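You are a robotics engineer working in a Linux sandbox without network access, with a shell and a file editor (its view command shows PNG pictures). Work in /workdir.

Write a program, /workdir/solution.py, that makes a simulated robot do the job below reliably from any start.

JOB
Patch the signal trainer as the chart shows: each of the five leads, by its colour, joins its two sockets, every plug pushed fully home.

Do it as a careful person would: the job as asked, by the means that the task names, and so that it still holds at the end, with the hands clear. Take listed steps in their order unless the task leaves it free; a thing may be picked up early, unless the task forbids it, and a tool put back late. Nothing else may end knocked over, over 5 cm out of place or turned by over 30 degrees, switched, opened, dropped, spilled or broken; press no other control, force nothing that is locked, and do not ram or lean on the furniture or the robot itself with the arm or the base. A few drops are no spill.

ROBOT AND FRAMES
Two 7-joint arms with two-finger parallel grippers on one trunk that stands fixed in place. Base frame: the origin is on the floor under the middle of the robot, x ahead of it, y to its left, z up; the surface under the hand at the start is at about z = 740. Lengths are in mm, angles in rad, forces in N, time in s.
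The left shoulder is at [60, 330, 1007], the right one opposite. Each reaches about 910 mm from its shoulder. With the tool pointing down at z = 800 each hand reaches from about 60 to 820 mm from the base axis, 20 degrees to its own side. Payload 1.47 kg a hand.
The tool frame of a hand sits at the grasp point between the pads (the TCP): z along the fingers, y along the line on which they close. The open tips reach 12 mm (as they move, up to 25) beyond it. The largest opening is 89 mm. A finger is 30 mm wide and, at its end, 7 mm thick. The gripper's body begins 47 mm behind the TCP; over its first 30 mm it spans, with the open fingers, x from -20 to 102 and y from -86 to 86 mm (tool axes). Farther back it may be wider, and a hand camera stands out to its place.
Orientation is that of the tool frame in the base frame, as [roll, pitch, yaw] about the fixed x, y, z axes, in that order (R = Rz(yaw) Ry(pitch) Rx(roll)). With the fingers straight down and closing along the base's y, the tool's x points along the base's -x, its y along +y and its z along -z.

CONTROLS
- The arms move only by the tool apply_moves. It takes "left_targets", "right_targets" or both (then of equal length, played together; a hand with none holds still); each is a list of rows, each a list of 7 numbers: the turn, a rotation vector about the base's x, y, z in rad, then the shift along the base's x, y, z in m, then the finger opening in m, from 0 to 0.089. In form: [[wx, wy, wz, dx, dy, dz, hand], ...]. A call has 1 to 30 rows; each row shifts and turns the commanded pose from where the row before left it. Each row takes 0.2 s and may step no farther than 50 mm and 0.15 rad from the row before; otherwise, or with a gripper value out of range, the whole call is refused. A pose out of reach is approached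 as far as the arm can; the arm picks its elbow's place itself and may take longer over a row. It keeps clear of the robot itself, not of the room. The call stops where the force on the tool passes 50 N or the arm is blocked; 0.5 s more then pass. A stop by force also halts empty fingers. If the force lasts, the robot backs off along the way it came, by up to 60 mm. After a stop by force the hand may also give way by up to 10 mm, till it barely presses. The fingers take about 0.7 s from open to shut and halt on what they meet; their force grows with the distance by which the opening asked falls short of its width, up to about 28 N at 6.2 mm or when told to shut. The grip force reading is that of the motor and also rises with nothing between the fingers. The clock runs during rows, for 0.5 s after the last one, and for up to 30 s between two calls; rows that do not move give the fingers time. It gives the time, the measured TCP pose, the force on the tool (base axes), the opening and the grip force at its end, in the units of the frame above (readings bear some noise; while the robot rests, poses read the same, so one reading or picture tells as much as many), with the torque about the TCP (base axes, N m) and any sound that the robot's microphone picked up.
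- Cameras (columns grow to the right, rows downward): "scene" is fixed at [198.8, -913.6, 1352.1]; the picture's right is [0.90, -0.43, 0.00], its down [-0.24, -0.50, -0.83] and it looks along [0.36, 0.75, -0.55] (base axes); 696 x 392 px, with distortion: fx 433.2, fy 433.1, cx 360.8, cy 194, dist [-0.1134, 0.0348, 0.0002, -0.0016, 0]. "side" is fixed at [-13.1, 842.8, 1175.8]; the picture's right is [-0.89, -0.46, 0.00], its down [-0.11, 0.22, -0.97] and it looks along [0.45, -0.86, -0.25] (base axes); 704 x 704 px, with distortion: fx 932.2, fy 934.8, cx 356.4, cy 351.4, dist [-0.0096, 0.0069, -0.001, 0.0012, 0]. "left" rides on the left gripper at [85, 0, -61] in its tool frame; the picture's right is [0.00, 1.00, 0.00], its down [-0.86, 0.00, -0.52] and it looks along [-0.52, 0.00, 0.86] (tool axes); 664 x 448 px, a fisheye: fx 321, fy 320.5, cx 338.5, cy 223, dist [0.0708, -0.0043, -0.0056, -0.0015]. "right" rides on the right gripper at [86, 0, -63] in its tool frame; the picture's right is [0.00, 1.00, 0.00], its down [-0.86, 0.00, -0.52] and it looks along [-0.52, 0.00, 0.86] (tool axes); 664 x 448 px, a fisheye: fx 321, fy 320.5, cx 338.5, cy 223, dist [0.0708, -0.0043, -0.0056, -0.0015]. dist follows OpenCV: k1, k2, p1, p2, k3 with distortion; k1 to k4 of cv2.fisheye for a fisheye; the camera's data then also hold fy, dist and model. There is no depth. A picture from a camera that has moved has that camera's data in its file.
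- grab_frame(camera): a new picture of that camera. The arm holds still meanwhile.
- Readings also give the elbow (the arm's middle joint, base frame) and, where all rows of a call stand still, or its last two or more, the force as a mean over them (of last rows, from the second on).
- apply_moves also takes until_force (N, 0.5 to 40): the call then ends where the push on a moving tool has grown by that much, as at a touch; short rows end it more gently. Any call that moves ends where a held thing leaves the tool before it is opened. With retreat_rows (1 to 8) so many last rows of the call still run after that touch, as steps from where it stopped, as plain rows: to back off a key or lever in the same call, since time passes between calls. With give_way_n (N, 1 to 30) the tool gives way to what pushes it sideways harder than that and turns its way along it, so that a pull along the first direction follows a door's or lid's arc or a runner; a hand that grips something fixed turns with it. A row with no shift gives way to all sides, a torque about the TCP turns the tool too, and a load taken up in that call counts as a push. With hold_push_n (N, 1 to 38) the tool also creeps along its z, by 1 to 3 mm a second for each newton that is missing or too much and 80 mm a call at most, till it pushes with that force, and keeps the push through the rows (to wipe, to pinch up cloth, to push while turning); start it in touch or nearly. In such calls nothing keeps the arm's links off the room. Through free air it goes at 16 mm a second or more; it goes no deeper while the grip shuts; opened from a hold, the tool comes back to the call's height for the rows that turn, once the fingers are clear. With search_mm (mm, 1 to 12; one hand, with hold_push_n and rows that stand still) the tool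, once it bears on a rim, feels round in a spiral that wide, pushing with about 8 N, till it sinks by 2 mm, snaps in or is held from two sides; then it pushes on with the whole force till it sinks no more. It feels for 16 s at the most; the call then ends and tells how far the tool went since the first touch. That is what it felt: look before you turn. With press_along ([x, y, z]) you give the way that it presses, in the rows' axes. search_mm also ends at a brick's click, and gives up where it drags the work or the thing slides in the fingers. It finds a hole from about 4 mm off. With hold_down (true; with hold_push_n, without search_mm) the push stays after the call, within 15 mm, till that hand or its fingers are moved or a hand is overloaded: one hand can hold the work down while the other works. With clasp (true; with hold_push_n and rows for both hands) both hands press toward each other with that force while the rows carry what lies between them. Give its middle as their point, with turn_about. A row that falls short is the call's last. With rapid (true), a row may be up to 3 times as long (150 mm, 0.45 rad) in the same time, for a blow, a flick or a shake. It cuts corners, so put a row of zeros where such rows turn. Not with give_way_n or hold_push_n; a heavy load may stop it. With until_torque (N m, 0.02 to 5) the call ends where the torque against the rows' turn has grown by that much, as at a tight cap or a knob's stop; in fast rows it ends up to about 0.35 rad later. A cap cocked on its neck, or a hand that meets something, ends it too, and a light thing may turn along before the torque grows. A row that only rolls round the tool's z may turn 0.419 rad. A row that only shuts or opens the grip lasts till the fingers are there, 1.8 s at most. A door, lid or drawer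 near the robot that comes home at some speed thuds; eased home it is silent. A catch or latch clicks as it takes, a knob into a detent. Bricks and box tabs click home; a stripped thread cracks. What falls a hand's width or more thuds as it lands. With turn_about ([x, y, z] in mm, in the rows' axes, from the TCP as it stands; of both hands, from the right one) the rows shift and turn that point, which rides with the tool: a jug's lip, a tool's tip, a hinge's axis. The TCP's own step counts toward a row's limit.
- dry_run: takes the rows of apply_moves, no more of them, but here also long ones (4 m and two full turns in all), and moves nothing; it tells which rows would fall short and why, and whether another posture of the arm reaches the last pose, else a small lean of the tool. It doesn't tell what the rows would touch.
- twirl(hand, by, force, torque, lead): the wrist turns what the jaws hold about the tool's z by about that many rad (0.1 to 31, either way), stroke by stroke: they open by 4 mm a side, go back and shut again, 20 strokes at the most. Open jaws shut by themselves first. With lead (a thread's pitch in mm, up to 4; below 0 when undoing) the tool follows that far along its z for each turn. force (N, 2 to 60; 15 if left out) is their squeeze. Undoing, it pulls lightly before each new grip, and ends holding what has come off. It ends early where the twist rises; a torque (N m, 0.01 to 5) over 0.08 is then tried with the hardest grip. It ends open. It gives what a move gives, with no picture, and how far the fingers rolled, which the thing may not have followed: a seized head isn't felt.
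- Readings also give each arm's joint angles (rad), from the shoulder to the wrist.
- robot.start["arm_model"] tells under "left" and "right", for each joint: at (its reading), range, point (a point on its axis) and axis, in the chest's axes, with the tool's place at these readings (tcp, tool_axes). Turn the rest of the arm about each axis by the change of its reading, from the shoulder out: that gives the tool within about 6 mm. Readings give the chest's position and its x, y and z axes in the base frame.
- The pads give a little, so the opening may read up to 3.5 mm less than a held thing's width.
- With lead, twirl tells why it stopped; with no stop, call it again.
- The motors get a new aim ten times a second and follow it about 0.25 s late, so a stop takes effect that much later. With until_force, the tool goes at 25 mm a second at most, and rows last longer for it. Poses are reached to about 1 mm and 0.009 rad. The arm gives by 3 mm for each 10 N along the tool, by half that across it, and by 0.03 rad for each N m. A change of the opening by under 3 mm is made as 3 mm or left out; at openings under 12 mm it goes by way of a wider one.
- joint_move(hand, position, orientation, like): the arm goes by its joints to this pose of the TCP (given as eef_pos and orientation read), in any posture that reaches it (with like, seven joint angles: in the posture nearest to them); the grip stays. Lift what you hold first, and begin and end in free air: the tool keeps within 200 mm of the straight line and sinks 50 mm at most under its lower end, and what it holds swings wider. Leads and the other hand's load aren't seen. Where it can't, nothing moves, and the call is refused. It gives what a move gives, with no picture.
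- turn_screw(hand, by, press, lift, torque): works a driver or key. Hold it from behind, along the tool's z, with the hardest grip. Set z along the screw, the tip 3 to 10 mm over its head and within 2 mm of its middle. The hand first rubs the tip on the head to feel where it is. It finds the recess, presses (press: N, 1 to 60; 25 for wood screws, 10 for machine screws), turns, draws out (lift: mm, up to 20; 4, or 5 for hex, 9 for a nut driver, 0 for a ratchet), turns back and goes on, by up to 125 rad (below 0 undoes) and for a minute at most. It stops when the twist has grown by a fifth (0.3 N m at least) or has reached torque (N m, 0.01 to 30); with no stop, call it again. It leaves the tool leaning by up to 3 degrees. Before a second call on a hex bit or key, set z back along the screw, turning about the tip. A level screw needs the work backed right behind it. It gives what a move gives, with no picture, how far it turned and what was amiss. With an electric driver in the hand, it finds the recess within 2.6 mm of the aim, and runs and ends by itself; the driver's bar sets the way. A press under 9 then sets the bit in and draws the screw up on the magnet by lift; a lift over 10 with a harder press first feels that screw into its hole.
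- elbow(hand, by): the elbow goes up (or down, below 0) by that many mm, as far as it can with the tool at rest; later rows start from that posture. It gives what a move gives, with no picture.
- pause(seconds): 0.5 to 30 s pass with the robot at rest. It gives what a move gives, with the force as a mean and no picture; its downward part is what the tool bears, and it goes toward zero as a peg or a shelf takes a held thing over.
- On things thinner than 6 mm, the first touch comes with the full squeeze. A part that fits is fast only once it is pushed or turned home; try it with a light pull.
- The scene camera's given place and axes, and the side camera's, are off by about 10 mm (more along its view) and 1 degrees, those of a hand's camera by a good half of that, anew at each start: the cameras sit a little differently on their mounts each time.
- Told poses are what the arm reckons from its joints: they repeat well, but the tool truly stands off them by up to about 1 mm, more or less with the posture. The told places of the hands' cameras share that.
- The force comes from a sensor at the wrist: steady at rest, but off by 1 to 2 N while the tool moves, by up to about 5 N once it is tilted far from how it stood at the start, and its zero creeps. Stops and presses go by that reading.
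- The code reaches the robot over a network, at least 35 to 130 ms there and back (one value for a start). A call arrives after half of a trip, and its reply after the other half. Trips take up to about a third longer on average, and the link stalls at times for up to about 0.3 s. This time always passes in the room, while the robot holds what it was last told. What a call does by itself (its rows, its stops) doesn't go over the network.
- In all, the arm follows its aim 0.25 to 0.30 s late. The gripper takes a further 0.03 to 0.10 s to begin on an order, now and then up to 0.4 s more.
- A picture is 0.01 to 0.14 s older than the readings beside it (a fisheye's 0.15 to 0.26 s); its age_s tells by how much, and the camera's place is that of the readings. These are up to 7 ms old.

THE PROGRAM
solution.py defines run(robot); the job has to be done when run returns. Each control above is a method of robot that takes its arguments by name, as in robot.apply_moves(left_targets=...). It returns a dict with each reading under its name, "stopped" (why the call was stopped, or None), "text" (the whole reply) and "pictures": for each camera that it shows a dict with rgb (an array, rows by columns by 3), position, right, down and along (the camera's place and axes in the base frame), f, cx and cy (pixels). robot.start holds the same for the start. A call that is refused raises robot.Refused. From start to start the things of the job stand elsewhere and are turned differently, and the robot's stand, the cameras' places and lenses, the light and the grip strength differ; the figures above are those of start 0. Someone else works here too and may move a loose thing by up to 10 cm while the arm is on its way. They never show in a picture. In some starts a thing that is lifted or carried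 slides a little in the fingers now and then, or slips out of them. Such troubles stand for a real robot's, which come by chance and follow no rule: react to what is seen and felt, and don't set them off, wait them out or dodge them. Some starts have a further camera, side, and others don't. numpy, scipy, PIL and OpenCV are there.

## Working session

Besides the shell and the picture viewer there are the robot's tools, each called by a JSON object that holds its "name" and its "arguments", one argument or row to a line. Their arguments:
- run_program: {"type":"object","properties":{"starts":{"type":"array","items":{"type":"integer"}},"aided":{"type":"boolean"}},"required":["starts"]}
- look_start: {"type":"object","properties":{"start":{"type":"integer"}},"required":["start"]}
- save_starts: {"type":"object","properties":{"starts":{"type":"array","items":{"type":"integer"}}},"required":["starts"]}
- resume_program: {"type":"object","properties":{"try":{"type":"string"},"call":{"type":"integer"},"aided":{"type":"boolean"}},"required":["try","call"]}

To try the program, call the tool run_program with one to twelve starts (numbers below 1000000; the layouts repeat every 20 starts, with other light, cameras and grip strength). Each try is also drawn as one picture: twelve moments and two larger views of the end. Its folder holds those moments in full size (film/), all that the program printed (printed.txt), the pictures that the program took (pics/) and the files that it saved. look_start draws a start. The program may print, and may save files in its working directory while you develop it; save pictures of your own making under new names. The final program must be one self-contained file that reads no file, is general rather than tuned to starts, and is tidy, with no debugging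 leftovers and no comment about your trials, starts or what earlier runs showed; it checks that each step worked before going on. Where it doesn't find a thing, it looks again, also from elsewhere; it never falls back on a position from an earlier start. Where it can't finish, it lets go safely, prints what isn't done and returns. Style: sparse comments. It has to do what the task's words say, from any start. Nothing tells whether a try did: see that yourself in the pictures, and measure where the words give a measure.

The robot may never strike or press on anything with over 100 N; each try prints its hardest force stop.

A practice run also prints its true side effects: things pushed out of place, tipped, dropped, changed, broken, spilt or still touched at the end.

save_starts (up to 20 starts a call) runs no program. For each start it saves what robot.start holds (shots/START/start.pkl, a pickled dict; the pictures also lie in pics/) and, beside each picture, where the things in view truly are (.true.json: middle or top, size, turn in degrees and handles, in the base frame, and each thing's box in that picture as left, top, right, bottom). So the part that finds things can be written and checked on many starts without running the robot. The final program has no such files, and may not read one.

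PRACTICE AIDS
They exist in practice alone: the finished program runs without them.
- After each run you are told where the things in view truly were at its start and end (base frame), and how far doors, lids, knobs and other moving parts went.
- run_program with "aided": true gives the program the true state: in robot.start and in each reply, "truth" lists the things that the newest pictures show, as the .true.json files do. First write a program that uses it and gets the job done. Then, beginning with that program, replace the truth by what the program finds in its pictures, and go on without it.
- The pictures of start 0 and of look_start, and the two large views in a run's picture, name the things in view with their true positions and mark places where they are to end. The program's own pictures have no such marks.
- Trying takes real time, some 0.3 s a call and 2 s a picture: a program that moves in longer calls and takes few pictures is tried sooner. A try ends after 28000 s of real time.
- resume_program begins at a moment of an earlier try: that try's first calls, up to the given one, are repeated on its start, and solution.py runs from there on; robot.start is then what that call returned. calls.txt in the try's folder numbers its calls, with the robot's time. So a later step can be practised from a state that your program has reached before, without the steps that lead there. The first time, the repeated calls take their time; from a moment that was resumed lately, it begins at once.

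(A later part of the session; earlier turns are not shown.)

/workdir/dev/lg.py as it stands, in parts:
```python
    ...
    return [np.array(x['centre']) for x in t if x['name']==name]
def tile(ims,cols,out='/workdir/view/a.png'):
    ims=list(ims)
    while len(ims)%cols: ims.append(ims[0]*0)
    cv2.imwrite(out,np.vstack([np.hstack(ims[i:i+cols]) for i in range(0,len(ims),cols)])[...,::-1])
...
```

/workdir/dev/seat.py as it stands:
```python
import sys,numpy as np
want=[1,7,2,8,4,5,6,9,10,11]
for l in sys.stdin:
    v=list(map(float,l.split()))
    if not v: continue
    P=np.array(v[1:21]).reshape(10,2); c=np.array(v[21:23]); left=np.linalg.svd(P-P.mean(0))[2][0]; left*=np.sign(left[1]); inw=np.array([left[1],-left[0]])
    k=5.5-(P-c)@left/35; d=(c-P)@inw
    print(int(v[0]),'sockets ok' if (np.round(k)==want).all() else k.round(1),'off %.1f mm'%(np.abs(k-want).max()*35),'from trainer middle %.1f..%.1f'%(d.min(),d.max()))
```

{"name": "run_program", "arguments": {
  "starts": [23010,23011,23012,23013,23014,23015,23016,23017,23018,23019]
}}

```text
start 23010: the program ran to its end; ended at 754 s after 396 calls; force stops 0; side effects: none; picture: runs/051_start23010/film.png
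truly, at the start (base frame, mm): red patch lead middle [482.0, -256.0, 743.0]; red patch plug middle [516.0, -71.0, 747.0], turned 73.0 degrees; red patch plug middle [448.0, -441.0, 747.0], turned 135.0 degrees; blue patch lead middle [493.0, -141.0, 743.0]; blue patch plug middle [519.0, 46.0, 747.0], turned 117.0 degrees; blue patch plug middle [479.0, -327.0, 748.0], turned -11.0 degrees; yellow patch lead middle [323.0, -230.0, 743.0]; yellow patch plug middle [323.0, -42.0, 747.0], turned -19.0 degrees; yellow patch plug middle [323.0, -418.0, 747.0], turned -165.0 degrees; green patch lead middle [384.0, -215.0, 743.0]; green patch plug middle [401.0, -28.0, 747.0], turned 174.0 degrees; green patch plug middle [367.0, -402.0, 747.0], turned 0.0 degrees; white patch lead middle [250.0, -170.0, 743.0]; white patch plug middle [246.0, 18.0, 747.0], turned 6.0 degrees; white patch plug middle [253.0, -358.0, 747.0], turned 175.0 degrees; brass thumb nut middle [319.0, 68.0, 747.0], turned -90.0 degrees
truly, at the end (base frame, mm): red patch lead middle [479.0, -187.0, 762.0]; red patch plug middle [563.0, -88.0, 786.0], turned -83.0 degrees; red patch plug middle [555.0, -298.0, 786.0], turned 105.0 degrees; blue patch lead middle [476.0, -218.0, 765.0]; blue patch plug middle [561.0, -123.0, 786.0], turned 162.0 degrees; blue patch plug middle [553.0, -333.0, 786.0], turned 169.0 degrees; yellow patch lead middle [465.0, -185.0, 766.0]; yellow patch plug middle [559.0, -193.0, 786.0], turned -78.0 degrees; yellow patch plug middle [557.0, -228.0, 786.0], turned -106.0 degrees; green patch lead middle [457.0, -309.0, 764.0]; green patch plug middle [556.0, -263.0, 786.0], turned 51.0 degrees; green patch plug middle [552.0, -368.0, 786.0], turned 116.0 degrees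; white patch lead middle [448.0, -414.0, 765.0]; white patch plug middle [550.0, -403.0, 786.0], turned 10.0 degrees; white patch plug middle [549.0, -438.0, 786.0], turned -168.0 degrees; signal trainer middle [622.0, -248.0, 795.0], turned -92.0 degrees

start 23011: the program ran to its end; ended at 702 s after 369 calls; force stops 0; side effects: none; picture: runs/051_start23011/film.png
truly, at the start (base frame, mm): red patch lead middle [619.0, -186.0, 743.0]; red patch plug middle [633.0, 1.0, 747.0], turned -7.0 degrees; red patch plug middle [604.0, -373.0, 747.0], turned 175.0 degrees; blue patch lead middle [571.0, -203.0, 743.0]; blue patch plug middle [586.0, -16.0, 747.0], turned -176.0 degrees; blue patch plug middle [555.0, -390.0, 747.0], turned -13.0 degrees; yellow patch lead middle [467.0, -226.0, 743.0]; yellow patch plug middle [467.0, -38.0, 747.0], turned 3.0 degrees; yellow patch plug middle [467.0, -414.0, 747.0], turned 174.0 degrees; green patch lead middle [519.0, -221.0, 743.0]; green patch plug middle [526.0, -34.0, 747.0], turned 177.0 degrees; green patch plug middle [513.0, -409.0, 747.0], turned 3.0 degrees; white patch lead middle [404.0, -189.0, 743.0]; white patch plug middle [406.0, -1.0, 747.0], turned 4.0 degrees; white patch plug middle [400.0, -377.0, 747.0], turned 173.0 degrees; brass thumb nut middle [469.0, 68.0, 747.0], turned -90.0 degrees
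truly, at the end (base frame, mm): red patch lead middle [587.0, -132.0, 762.0]; red patch plug middle [679.0, -33.0, 786.0], turned 72.0 degrees; red patch plug middle [664.0, -243.0, 786.0], turned 110.0 degrees; blue patch lead middle [585.0, -166.0, 764.0]; blue patch plug middle [677.0, -68.0, 786.0], turned -8.0 degrees; blue patch plug middle [662.0, -277.0, 786.0], turned -122.0 degrees; yellow patch lead middle [569.0, -148.0, 767.0]; yellow patch plug middle [672.0, -138.0, 786.0], turned -8.0 degrees; yellow patch plug middle [669.0, -173.0, 786.0], turned -136.0 degrees; green patch lead middle [587.0, -222.0, 770.0]; green patch plug middle [667.0, -208.0, 786.0], turned -10.0 degrees; green patch plug middle [659.0, -312.0, 786.0], turned 94.0 degrees; white patch lead middle [554.0, -355.0, 765.0]; white patch plug middle [657.0, -347.0, 786.0], turned -20.0 degrees; white patch plug middle [654.0, -382.0, 786.0], turned 153.0 degrees; signal trainer middle [733.0, -195.0, 795.0], turned -94.0 degrees

start 23012: the program ran to its end; ended at 798 s after 400 calls; force stops 0; side effects: none; picture: runs/051_start23012/film.png
truly, at the start (base frame, mm): red patch lead middle [580.0, -268.0, 743.0]; red patch plug middle [580.0, -80.0, 747.0], turned -3.0 degrees; red patch plug middle [581.0, -456.0, 747.0], turned 180.0 degrees; blue patch lead middle [485.0, -219.0, 743.0]; blue patch plug middle [468.0, -32.0, 747.0], turned -166.0 degrees; blue patch plug middle [501.0, -406.0, 747.0], turned -3.0 degrees; yellow patch lead middle [369.0, -208.0, 743.0]; yellow patch plug middle [369.0, -20.0, 747.0], turned 3.0 degrees; yellow patch plug middle [369.0, -396.0, 747.0], turned 174.0 degrees; green patch lead middle [415.0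, -216.0, 743.0]; green patch plug middle [412.0, -28.0, 747.0], turned -180.0 degrees; green patch plug middle [419.0, -404.0, 747.0], turned 6.0 degrees; white patch lead middle [332.0, -204.0, 743.0]; white patch plug middle [335.0, -16.0, 747.0], turned 4.0 degrees; white patch plug middle [328.0, -392.0, 747.0], turned 173.0 degrees; iron yoke middle [459.0, 100.0, 753.0], turned -90.0 degrees
truly, at the end (base frame, mm): red patch lead middle [520.0, -200.0, 763.0]; red patch plug middle [602.0, -93.0, 786.0], turned -27.0 degrees; red patch plug middle [607.0, -303.0, 786.0], turned -109.0 degrees; blue patch lead middle [562.0, -218.0, 765.0]; blue patch plug middle [603.0, -128.0, 786.0], turned -86.0 degrees; blue patch plug middle [608.0, -338.0, 786.0], turned 95.0 degrees; yellow patch lead middle [510.0, -201.0, 765.0]; yellow patch plug middle [605.0, -198.0, 786.0], turned 89.0 degrees; yellow patch plug middle [606.0, -233.0, 786.0], turned -102.0 degrees; green patch lead middle [510.0, -321.0, 763.0]; green patch plug middle [606.0, -268.0, 786.0], turned 65.0 degrees; green patch plug middle [609.0, -373.0, 786.0], turned -136.0 degrees; white patch lead middle [508.0, -425.0, 765.0]; white patch plug middle [610.0, -408.0, 786.0], turned 44.0 degrees; white patch plug middle [610.0, -443.0, 786.0], turned -131.0 degrees; signal trainer middle [671.0, -249.0, 795.0], turned -89.0 degrees

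start 23013: the program ran to its end; ended at 819 s after 415 calls; force stops 0; side effects: none; picture: runs/051_start23013/film.png
truly, at the start (base frame, mm): red patch lead middle [505.0, -269.0, 744.0]; red patch plug middle [561.0, -93.0, 747.0], turned -39.0 degrees; red patch plug middle [491.0, -455.0, 747.0], turned 173.0 degrees; blue patch lead middle [468.0, -172.0, 744.0]; blue patch plug middle [506.0, 12.0, 747.0], turned -161.0 degrees; blue patch plug middle [451.0, -359.0, 747.0], turned 32.0 degrees; yellow patch lead middle [373.0, -230.0, 743.0]; yellow patch plug middle [373.0, -42.0, 747.0], turned -19.0 degrees; yellow patch plug middle [373.0, -418.0, 747.0], turned -165.0 degrees; green patch lead middle [495.0, -175.0, 743.0]; green patch plug middle [468.0, 8.0, 747.0], turned -142.0 degrees; green patch plug middle [528.0, -359.0, 747.0], turned -13.0 degrees; white patch lead middle [305.0, -164.0, 743.0]; white patch plug middle [304.0, 24.0, 747.0], turned 5.0 degrees; white patch plug middle [305.0, -352.0, 747.0], turned 174.0 degrees; brass thumb nut middle [369.0, 68.0, 747.0], turned -90.0 degrees
truly, at the end (base frame, mm): red patch lead middle [514.0, -131.0, 766.0]; red patch plug middle [565.0, -41.0, 786.0], turned -88.0 degrees; red patch plug middle [563.0, -251.0, 786.0], turned 103.0 degrees; blue patch lead middle [481.0, -180.0, 764.0]; blue patch plug middle [565.0, -76.0, 786.0], turned -84.0 degrees; blue patch plug middle [563.0, -286.0, 786.0], turned 93.0 degrees; yellow patch lead middle [463.0, -164.0, 765.0]; yellow patch plug middle [564.0, -146.0, 786.0], turned -130.0 degrees; yellow patch plug middle [564.0, -182.0, 786.0], turned 93.0 degrees; green patch lead middle [492.0, -237.0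, 759.0]; green patch plug middle [563.0, -216.0, 786.0], turned -91.0 degrees; green patch plug middle [563.0, -321.0, 786.0], turned -106.0 degrees; white patch lead middle [460.0, -371.0, 765.0]; white patch plug middle [562.0, -356.0, 786.0], turned -85.0 degrees; white patch plug middle [562.0, -392.0, 786.0], turned 98.0 degrees; signal trainer middle [629.0, -200.0, 795.0], turned -91.0 degrees

start 23014: the program ran to its end; ended at 713 s after 368 calls; force stops 0; side effects: none; picture: runs/051_start23014/film.png
truly, at the start (base frame, mm): red patch lead middle [496.0, -124.0, 743.0]; red patch plug middle [525.0, 57.0, 747.0], turned -106.0 degrees; red patch plug middle [482.0, -305.0, 747.0], turned -144.0 degrees; blue patch lead middle [508.0, -182.0, 744.0]; blue patch plug middle [482.0, 1.0, 747.0], turned -132.0 degrees; blue patch plug middle [526.0, -367.0, 747.0], turned -18.0 degrees; yellow patch lead middle [373.0, -230.0, 743.0]; yellow patch plug middle [373.0, -42.0, 747.0], turned -19.0 degrees; yellow patch plug middle [373.0, -418.0, 747.0], turned -165.0 degrees; green patch lead middle [427.0, -209.0, 743.0]; green patch plug middle [433.0, -21.0, 747.0], turned 177.0 degrees; green patch plug middle [423.0, -397.0, 747.0], turned 4.0 degrees; white patch lead middle [311.0, -164.0, 743.0]; white patch plug middle [316.0, 24.0, 747.0], turned 3.0 degrees; white patch plug middle [305.0, -352.0, 747.0], turned 172.0 degrees; brass thumb nut middle [369.0, 68.0, 747.0], turned -90.0 degrees
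truly, at the end (base frame, mm): red patch lead middle [560.0, -176.0, 763.0]; red patch plug middle [605.0, -94.0, 786.0], turned -85.0 degrees; red patch plug middle [600.0, -304.0, 786.0], turned 93.0 degrees; blue patch lead middle [561.0, -217.0, 764.0]; blue patch plug middle [605.0, -129.0, 786.0], turned -88.0 degrees; blue patch plug middle [599.0, -339.0, 786.0], turned 92.0 degrees; yellow patch lead middle [509.0, -195.0, 764.0]; yellow patch plug middle [603.0, -199.0, 786.0], turned 19.0 degrees; yellow patch plug middle [602.0, -234.0, 786.0], turned -107.0 degrees; green patch lead middle [502.0, -318.0, 763.0]; green patch plug middle [601.0, -269.0, 786.0], turned 70.0 degrees; green patch plug middle [598.0, -374.0, 786.0], turned -123.0 degrees; white patch lead middle [495.0, -423.0, 765.0]; white patch plug middle [598.0, -409.0, 786.0], turned -147.0 degrees; white patch plug middle [597.0, -444.0, 786.0], turned 136.0 degrees; signal trainer middle [667.0, -253.0, 795.0], turned -91.0 degrees

start 23015: the program ran to its end; ended at 817 s after 417 calls; force stops 0; side effects: none; picture: runs/051_start23015/film.png
truly, at the start (base frame, mm): red patch lead middle [615.0, -311.0, 743.0]; red patch plug middle [586.0, -125.0, 747.0], turned 78.0 degrees; red patch plug middle [647.0, -496.0, 747.0], turned 132.0 degrees; blue patch lead middle [614.0, -194.0, 744.0]; blue patch plug middle [624.0, -8.0, 747.0], turned -153.0 degrees; blue patch plug middle [607.0, -381.0, 747.0], turned -69.0 degrees; yellow patch lead middle [473.0, -280.0, 743.0]; yellow patch plug middle [473.0, -92.0, 747.0], turned -19.0 degrees; yellow patch plug middle [473.0, -468.0, 747.0], turned -165.0 degrees; green patch lead middle [527.0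, -262.0, 743.0]; green patch plug middle [532.0, -74.0, 747.0], turned 178.0 degrees; green patch plug middle [523.0, -449.0, 747.0], turned 4.0 degrees; white patch lead middle [400.0, -262.0, 743.0]; white patch plug middle [398.0, -74.0, 747.0], turned 5.0 degrees; white patch plug middle [402.0, -450.0, 747.0], turned 174.0 degrees; brass thumb nut middle [469.0, 18.0, 747.0], turned -90.0 degrees
truly, at the end (base frame, mm): red patch lead middle [655.0, -184.0, 780.0]; red patch plug middle [678.0, -89.0, 786.0], turned -88.0 degrees; red patch plug middle [687.0, -299.0, 786.0], turned 95.0 degrees; blue patch lead middle [644.0, -225.0, 769.0]; blue patch plug middle [680.0, -125.0, 786.0], turned 86.0 degrees; blue patch plug middle [689.0, -334.0, 786.0], turned 97.0 degrees; yellow patch lead middle [582.0, -217.0, 765.0]; yellow patch plug middle [683.0, -194.0, 786.0], turned 53.0 degrees; yellow patch plug middle [684.0, -229.0, 786.0], turned 178.0 degrees; green patch lead middle [591.0, -320.0, 763.0]; green patch plug middle [686.0, -264.0, 786.0], turned 61.0 degrees; green patch plug middle [690.0, -369.0, 786.0], turned 130.0 degrees; white patch lead middle [591.0, -424.0, 765.0]; white patch plug middle [692.0, -404.0, 786.0], turned 38.0 degrees; white patch plug middle [693.0, -439.0, 786.0], turned -149.0 degrees; signal trainer middle [750.0, -244.0, 795.0], turned -88.0 degrees

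start 23016: the program ran to its end; ended at 775 s after 389 calls; force stops 0; side effects: none; picture: runs/051_start23016/film.png
truly, at the start (base frame, mm): red patch lead middle [567.0, -284.0, 743.0]; red patch plug middle [598.0, -99.0, 747.0], turned -25.0 degrees; red patch plug middle [537.0, -470.0, 747.0], turned 179.0 degrees; blue patch lead middle [585.0, -363.0, 743.0]; blue patch plug middle [641.0, -184.0, 747.0], turned 84.0 degrees; blue patch plug middle [554.0, -548.0, 747.0], turned 40.0 degrees; yellow patch lead middle [423.0, -330.0, 743.0]; yellow patch plug middle [423.0, -142.0, 747.0], turned -19.0 degrees; yellow patch plug middle [423.0, -518.0, 747.0], turned -165.0 degrees; green patch lead middle [485.0, -318.0, 743.0]; green patch plug middle [500.0, -130.0, 747.0], turned 175.0 degrees; green patch plug middle [471.0, -505.0, 747.0], turned 1.0 degrees; white patch lead middle [380.0, -327.0, 743.0]; white patch plug middle [385.0, -139.0, 747.0], turned 3.0 degrees; white patch plug middle [375.0, -515.0, 747.0], turned 172.0 degrees; brass thumb nut middle [419.0, -32.0, 747.0], turned -90.0 degrees
truly, at the end (base frame, mm): red patch lead middle [594.0, -280.0, 763.0]; red patch plug middle [645.0, -200.0, 786.0], turned -86.0 degrees; red patch plug middle [634.0, -409.0, 786.0], turned 91.0 degrees; blue patch lead middle [590.0, -323.0, 764.0]; blue patch plug middle [643.0, -235.0, 786.0], turned -91.0 degrees; blue patch plug middle [632.0, -444.0, 786.0], turned 90.0 degrees; yellow patch lead middle [537.0, -317.0, 765.0]; yellow patch plug middle [639.0, -304.0, 786.0], turned 0.0 degrees; yellow patch plug middle [637.0, -339.0, 786.0], turned 107.0 degrees; green patch lead middle [535.0,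 -420.0, 763.0]; green patch plug middle [636.0, -374.0, 786.0], turned 24.0 degrees; green patch plug middle [630.0, -479.0, 786.0], turned -151.0 degrees; white patch lead middle [525.0, -523.0, 765.0]; white patch plug middle [628.0, -514.0, 786.0], turned 154.0 degrees; white patch plug middle [626.0, -549.0, 786.0], turned -143.0 degrees; signal trainer middle [702.0, -361.0, 795.0], turned -93.0 degrees

start 23017: the program ran to its end; ended at 688 s after 363 calls; force stops 0; side effects: none; picture: runs/051_start23017/film.png
truly, at the start (base frame, mm): red patch lead middle [454.0, -199.0, 743.0]; red patch plug middle [459.0, -11.0, 747.0], turned -5.0 degrees; red patch plug middle [448.0, -387.0, 747.0], turned 178.0 degrees; blue patch lead middle [417.0, -314.0, 743.0]; blue patch plug middle [396.0, -127.0, 747.0], turned -165.0 degrees; blue patch plug middle [439.0, -500.0, 747.0], turned -2.0 degrees; yellow patch lead middle [326.0, -255.0, 743.0]; yellow patch plug middle [323.0, -67.0, 747.0], turned 4.0 degrees; yellow patch plug middle [329.0, -443.0, 747.0], turned 175.0 degrees; green patch lead middle [360.0, -280.0, 743.0]; green patch plug middle [360.0, -92.0, 747.0], turned -156.0 degrees; green patch plug middle [360.0, -468.0, 747.0], turned -20.0 degrees; white patch lead middle [256.0, -163.0, 743.0]; white patch plug middle [254.0, 25.0, 747.0], turned 5.0 degrees; white patch plug middle [258.0, -351.0, 747.0], turned 174.0 degrees; brass thumb nut middle [319.0, 18.0, 747.0], turned -90.0 degrees
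truly, at the end (base frame, mm): red patch lead middle [440.0, -198.0, 769.0]; red patch plug middle [537.0, -104.0, 786.0], turned -67.0 degrees; red patch plug middle [517.0, -313.0, 786.0], turned -96.0 degrees; blue patch lead middle [477.0, -224.0, 765.0]; blue patch plug middle [534.0, -139.0, 786.0], turned -93.0 degrees; blue patch plug middle [513.0, -348.0, 786.0], turned 88.0 degrees; yellow patch lead middle [424.0, -215.0, 766.0]; yellow patch plug middle [527.0, -209.0, 786.0], turned 27.0 degrees; yellow patch plug middle [523.0, -244.0, 786.0], turned 106.0 degrees; green patch lead middle [444.0, -290.0, 766.0]; green patch plug middle [520.0, -279.0, 786.0], turned -33.0 degrees; green patch plug middle [510.0, -383.0, 786.0], turned 92.0 degrees; white patch lead middle [404.0, -423.0, 765.0]; white patch plug middle [507.0, -418.0, 786.0], turned -91.0 degrees; white patch plug middle [503.0, -453.0, 786.0], turned 110.0 degrees; signal trainer middle [587.0, -267.0, 795.0], turned -96.0 degrees

start 23018: the program ran to its end; ended at 842 s after 412 calls; force stops 0; side effects: none; picture: runs/051_start23018/film.png
truly, at the start (base frame, mm): red patch lead middle [503.0, -264.0, 743.0]; red patch plug middle [507.0, -76.0, 747.0], turned -4.0 degrees; red patch plug middle [499.0, -452.0, 747.0], turned 178.0 degrees; blue patch lead middle [545.0, -169.0, 743.0]; blue patch plug middle [528.0, 19.0, 747.0], turned -166.0 degrees; blue patch plug middle [563.0, -356.0, 747.0], turned -3.0 degrees; yellow patch lead middle [458.0, -203.0, 743.0]; yellow patch plug middle [450.0, -15.0, 747.0], turned 6.0 degrees; yellow patch plug middle [466.0, -391.0, 747.0], turned 176.0 degrees; green patch lead middle [423.0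, -226.0, 743.0]; green patch plug middle [416.0, -39.0, 747.0], turned -179.0 degrees; green patch plug middle [430.0, -414.0, 747.0], turned 8.0 degrees; white patch lead middle [321.0, -223.0, 743.0]; white patch plug middle [326.0, -35.0, 747.0], turned 3.0 degrees; white patch plug middle [315.0, -411.0, 747.0], turned 172.0 degrees; brass thumb nut middle [369.0, 68.0, 747.0], turned -90.0 degrees
truly, at the end (base frame, mm): red patch lead middle [539.0, -135.0, 765.0]; red patch plug middle [581.0, -48.0, 786.0], turned -126.0 degrees; red patch plug middle [591.0, -258.0, 786.0], turned 97.0 degrees; blue patch lead middle [551.0, -170.0, 762.0]; blue patch plug middle [582.0, -83.0, 786.0], turned -83.0 degrees; blue patch plug middle [592.0, -293.0, 786.0], turned 97.0 degrees; yellow patch lead middle [493.0, -186.0, 763.0]; yellow patch plug middle [586.0, -153.0, 786.0], turned -88.0 degrees; yellow patch plug middle [587.0, -188.0, 786.0], turned 95.0 degrees; green patch lead middle [494.0, -281.0, 763.0]; green patch plug middle [589.0, -223.0, 786.0], turned -1.0 degrees; green patch plug middle [594.0, -328.0, 786.0], turned 130.0 degrees; white patch lead middle [494.0, -383.0, 765.0]; white patch plug middle [595.0, -363.0, 786.0], turned 79.0 degrees; white patch plug middle [597.0, -398.0, 786.0], turned 113.0 degrees; signal trainer middle [653.0, -203.0, 795.0], turned -87.0 degrees

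start 23019: the program ran to its end; ended at 768 s after 395 calls; force stops 0; side effects: none; picture: runs/051_start23019/film.png
truly, at the start (base frame, mm): red patch lead middle [511.0, -122.0, 743.0]; red patch plug middle [516.0, 66.0, 747.0], turned -5.0 degrees; red patch plug middle [505.0, -310.0, 747.0], turned 178.0 degrees; blue patch lead middle [520.0, -265.0, 743.0]; blue patch plug middle [525.0, -77.0, 747.0], turned -173.0 degrees; blue patch plug middle [516.0, -453.0, 747.0], turned -10.0 degrees; yellow patch lead middle [373.0, -230.0, 743.0]; yellow patch plug middle [373.0, -42.0, 747.0], turned -19.0 degrees; yellow patch plug middle [373.0, -418.0, 747.0], turned -165.0 degrees; green patch lead middle [428.0, -221.0, 743.0]; green patch plug middle [430.0, -33.0, 747.0], turned 179.0 degrees; green patch plug middle [427.0, -409.0, 747.0], turned 5.0 degrees; white patch lead middle [320.0, -213.0, 743.0]; white patch plug middle [306.0, -26.0, 747.0], turned 9.0 degrees; white patch plug middle [334.0, -401.0, 747.0], turned 178.0 degrees; iron yoke middle [459.0, 100.0, 753.0], turned -90.0 degrees
truly, at the end (base frame, mm): red patch lead middle [476.0, -162.0, 767.0]; red patch plug middle [550.0, -48.0, 786.0], turned -46.0 degrees; red patch plug middle [577.0, -256.0, 786.0], turned -103.0 degrees; blue patch lead middle [505.0, -187.0, 762.0]; blue patch plug middle [554.0, -82.0, 786.0], turned -83.0 degrees; blue patch plug middle [581.0, -291.0, 786.0], turned 102.0 degrees; yellow patch lead middle [465.0, -182.0, 765.0]; yellow patch plug middle [563.0, -152.0, 786.0], turned -61.0 degrees; yellow patch plug middle [568.0, -187.0, 786.0], turned 126.0 degrees; green patch lead middle [482.0, -284.0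, 764.0]; green patch plug middle [572.0, -221.0, 786.0], turned 72.0 degrees; green patch plug middle [585.0, -325.0, 786.0], turned 176.0 degrees; white patch lead middle [491.0, -388.0, 764.0]; white patch plug middle [590.0, -360.0, 786.0], turned 28.0 degrees; white patch plug middle [594.0, -395.0, 786.0], turned 141.0 degrees; signal trainer middle [634.0, -196.0, 795.0], turned -83.0 degrees
```

```bash
cd /workdir; python3 dev/seat.py <<'E'
23010 563 -88 555 -298 561 -123 553 -333 559 -193 557 -228 556 -263 552 -368 550 -403 549 -438 622 -248
23011 679 -33 664 -243 677 -68 662 -277 672 -138 669 -173 667 -208 659 -312 657 -347 654 -382 733 -195
23012 602 -93 607 -303 603 -128 608 -338 605 -198 606 -233 606 -268 609 -373 610 -408 610 -443 671 -249
23013 565 -41 563 -251 565 -76 563 -286 564 -146 564 -182 563 -216 563 -321 562 -356 562 -392 629 -200
23014 605 -94 600 -304 605 -129 599 -339 603 -199 602 -234 601 -269 598 -374 598 -409 597 -444 667 -253
23015 678 -89 687 -299 680 -125 689 -334 683 -194 684 -229 686 -264 690 -369 692 -404 693 -439 750 -244
23016 645 -200 634 -409 643 -235 632 -444 639 -304 637 -339 636 -374 630 -479 628 -514 626 -549 702 -361
23017 537 -104 517 -313 534 -139 513 -348 527 -209 523 -244 520 -279 510 -383 507 -418 503 -453 587 -267
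23018 581 -48 591 -258 582 -83 592 -293 586 -153 587 -188 589 -223 594 -328 595 -363 597 -398 653 -203
23019 550 -48 577 -256 554 -82 581 -291 563 -152 568 -187 572 -221 585 -325 590 -360 594 -395 634 -196
E
cat runs/05[01]*/printed.txt | wc -c; cmp solution.py dev/final_050.py && cmp solution.py runs/051_start23019/solution.py && echo same; ls runs/051_start23010/film | tail -3; ls runs/051_start23010/pics | tail -2
python3 - <<'E'
import cv2,glob,numpy as np
ims=[]
for d in sorted(glob.glob('/workdir/runs/051*')):
    f=sorted(glob.glob(d+'/film/*scene*') or glob.glob(d+'/film/*'))[-1]; im=cv2.imread(f); h,w=im.shape[:2]
    im=cv2.resize(im[int(.05*h):int(.85*h),int(.4*w):int(.95*w)],(320,262),interpolation=cv2.INTER_CUBIC); cv2.putText(im,d[-5:],(4,14),0,.5,(0,255,255),1); ims.append(im)
ims+=[ims[0]*0]*2
cv2.imwrite('/workdir/view/a.png',np.vstack([np.hstack(ims[i:i+4]) for i in (0,4,8)]))
E
```

```text
23010 sockets ok off 0.2 mm from trainer middle 65.0..65.9
23011 sockets ok off 0.6 mm from trainer middle 64.9..65.5
23012 sockets ok off 0.1 mm from trainer middle 64.6..65.5
23013 sockets ok off 0.9 mm from trainer middle 64.9..65.9
23014 sockets ok off 0.2 mm from trainer middle 65.0..66.0
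23015 sockets ok off 0.6 mm from trainer middle 64.8..65.3
23016 sockets ok off 1.1 mm from trainer middle 65.2..66.1
23017 sockets ok off 0.9 mm from trainer middle 65.0..65.9
23018 sockets ok off 0.7 mm from trainer middle 64.5..65.4
23019 sockets ok off 0.7 mm from trainer middle 64.1..65.0
0
same
09_499s.png
10_694s.png
11_754s.png
445_right.json
445_right.png
```

View /workdir/view/a.png

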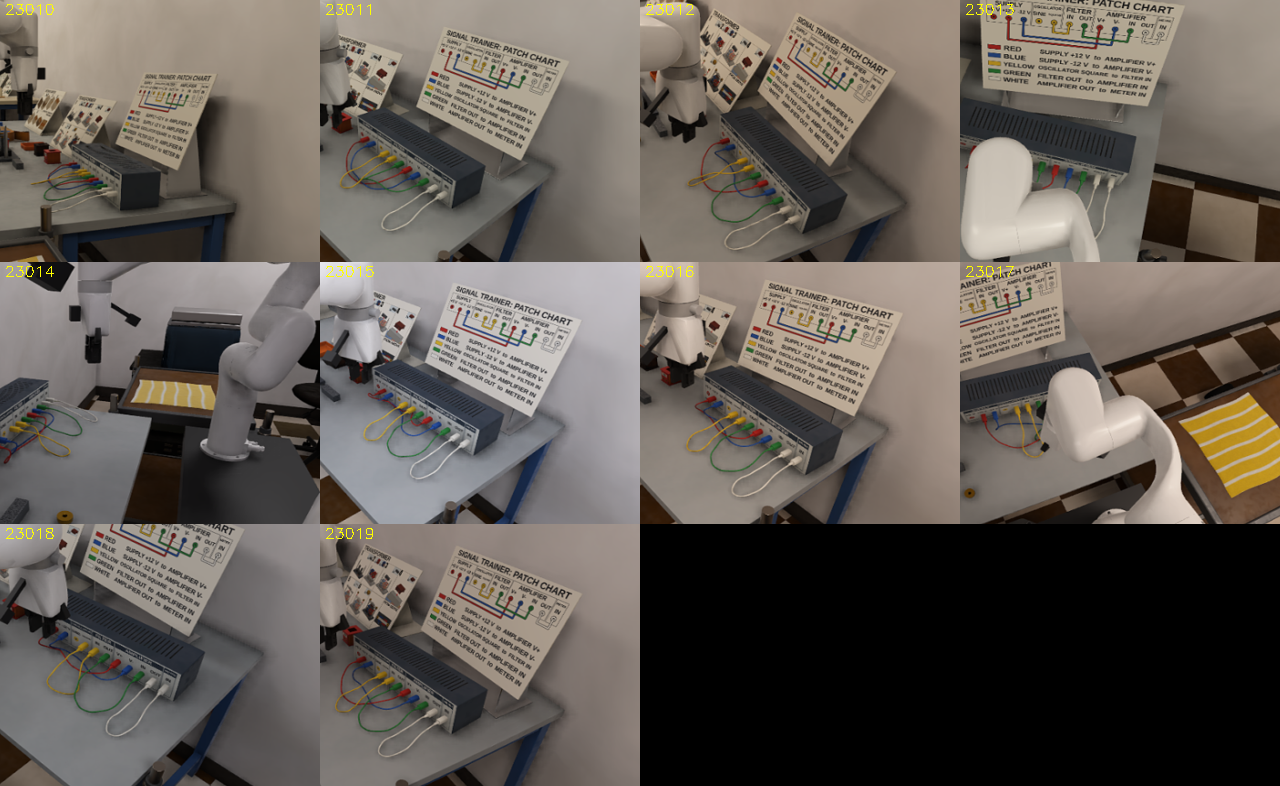

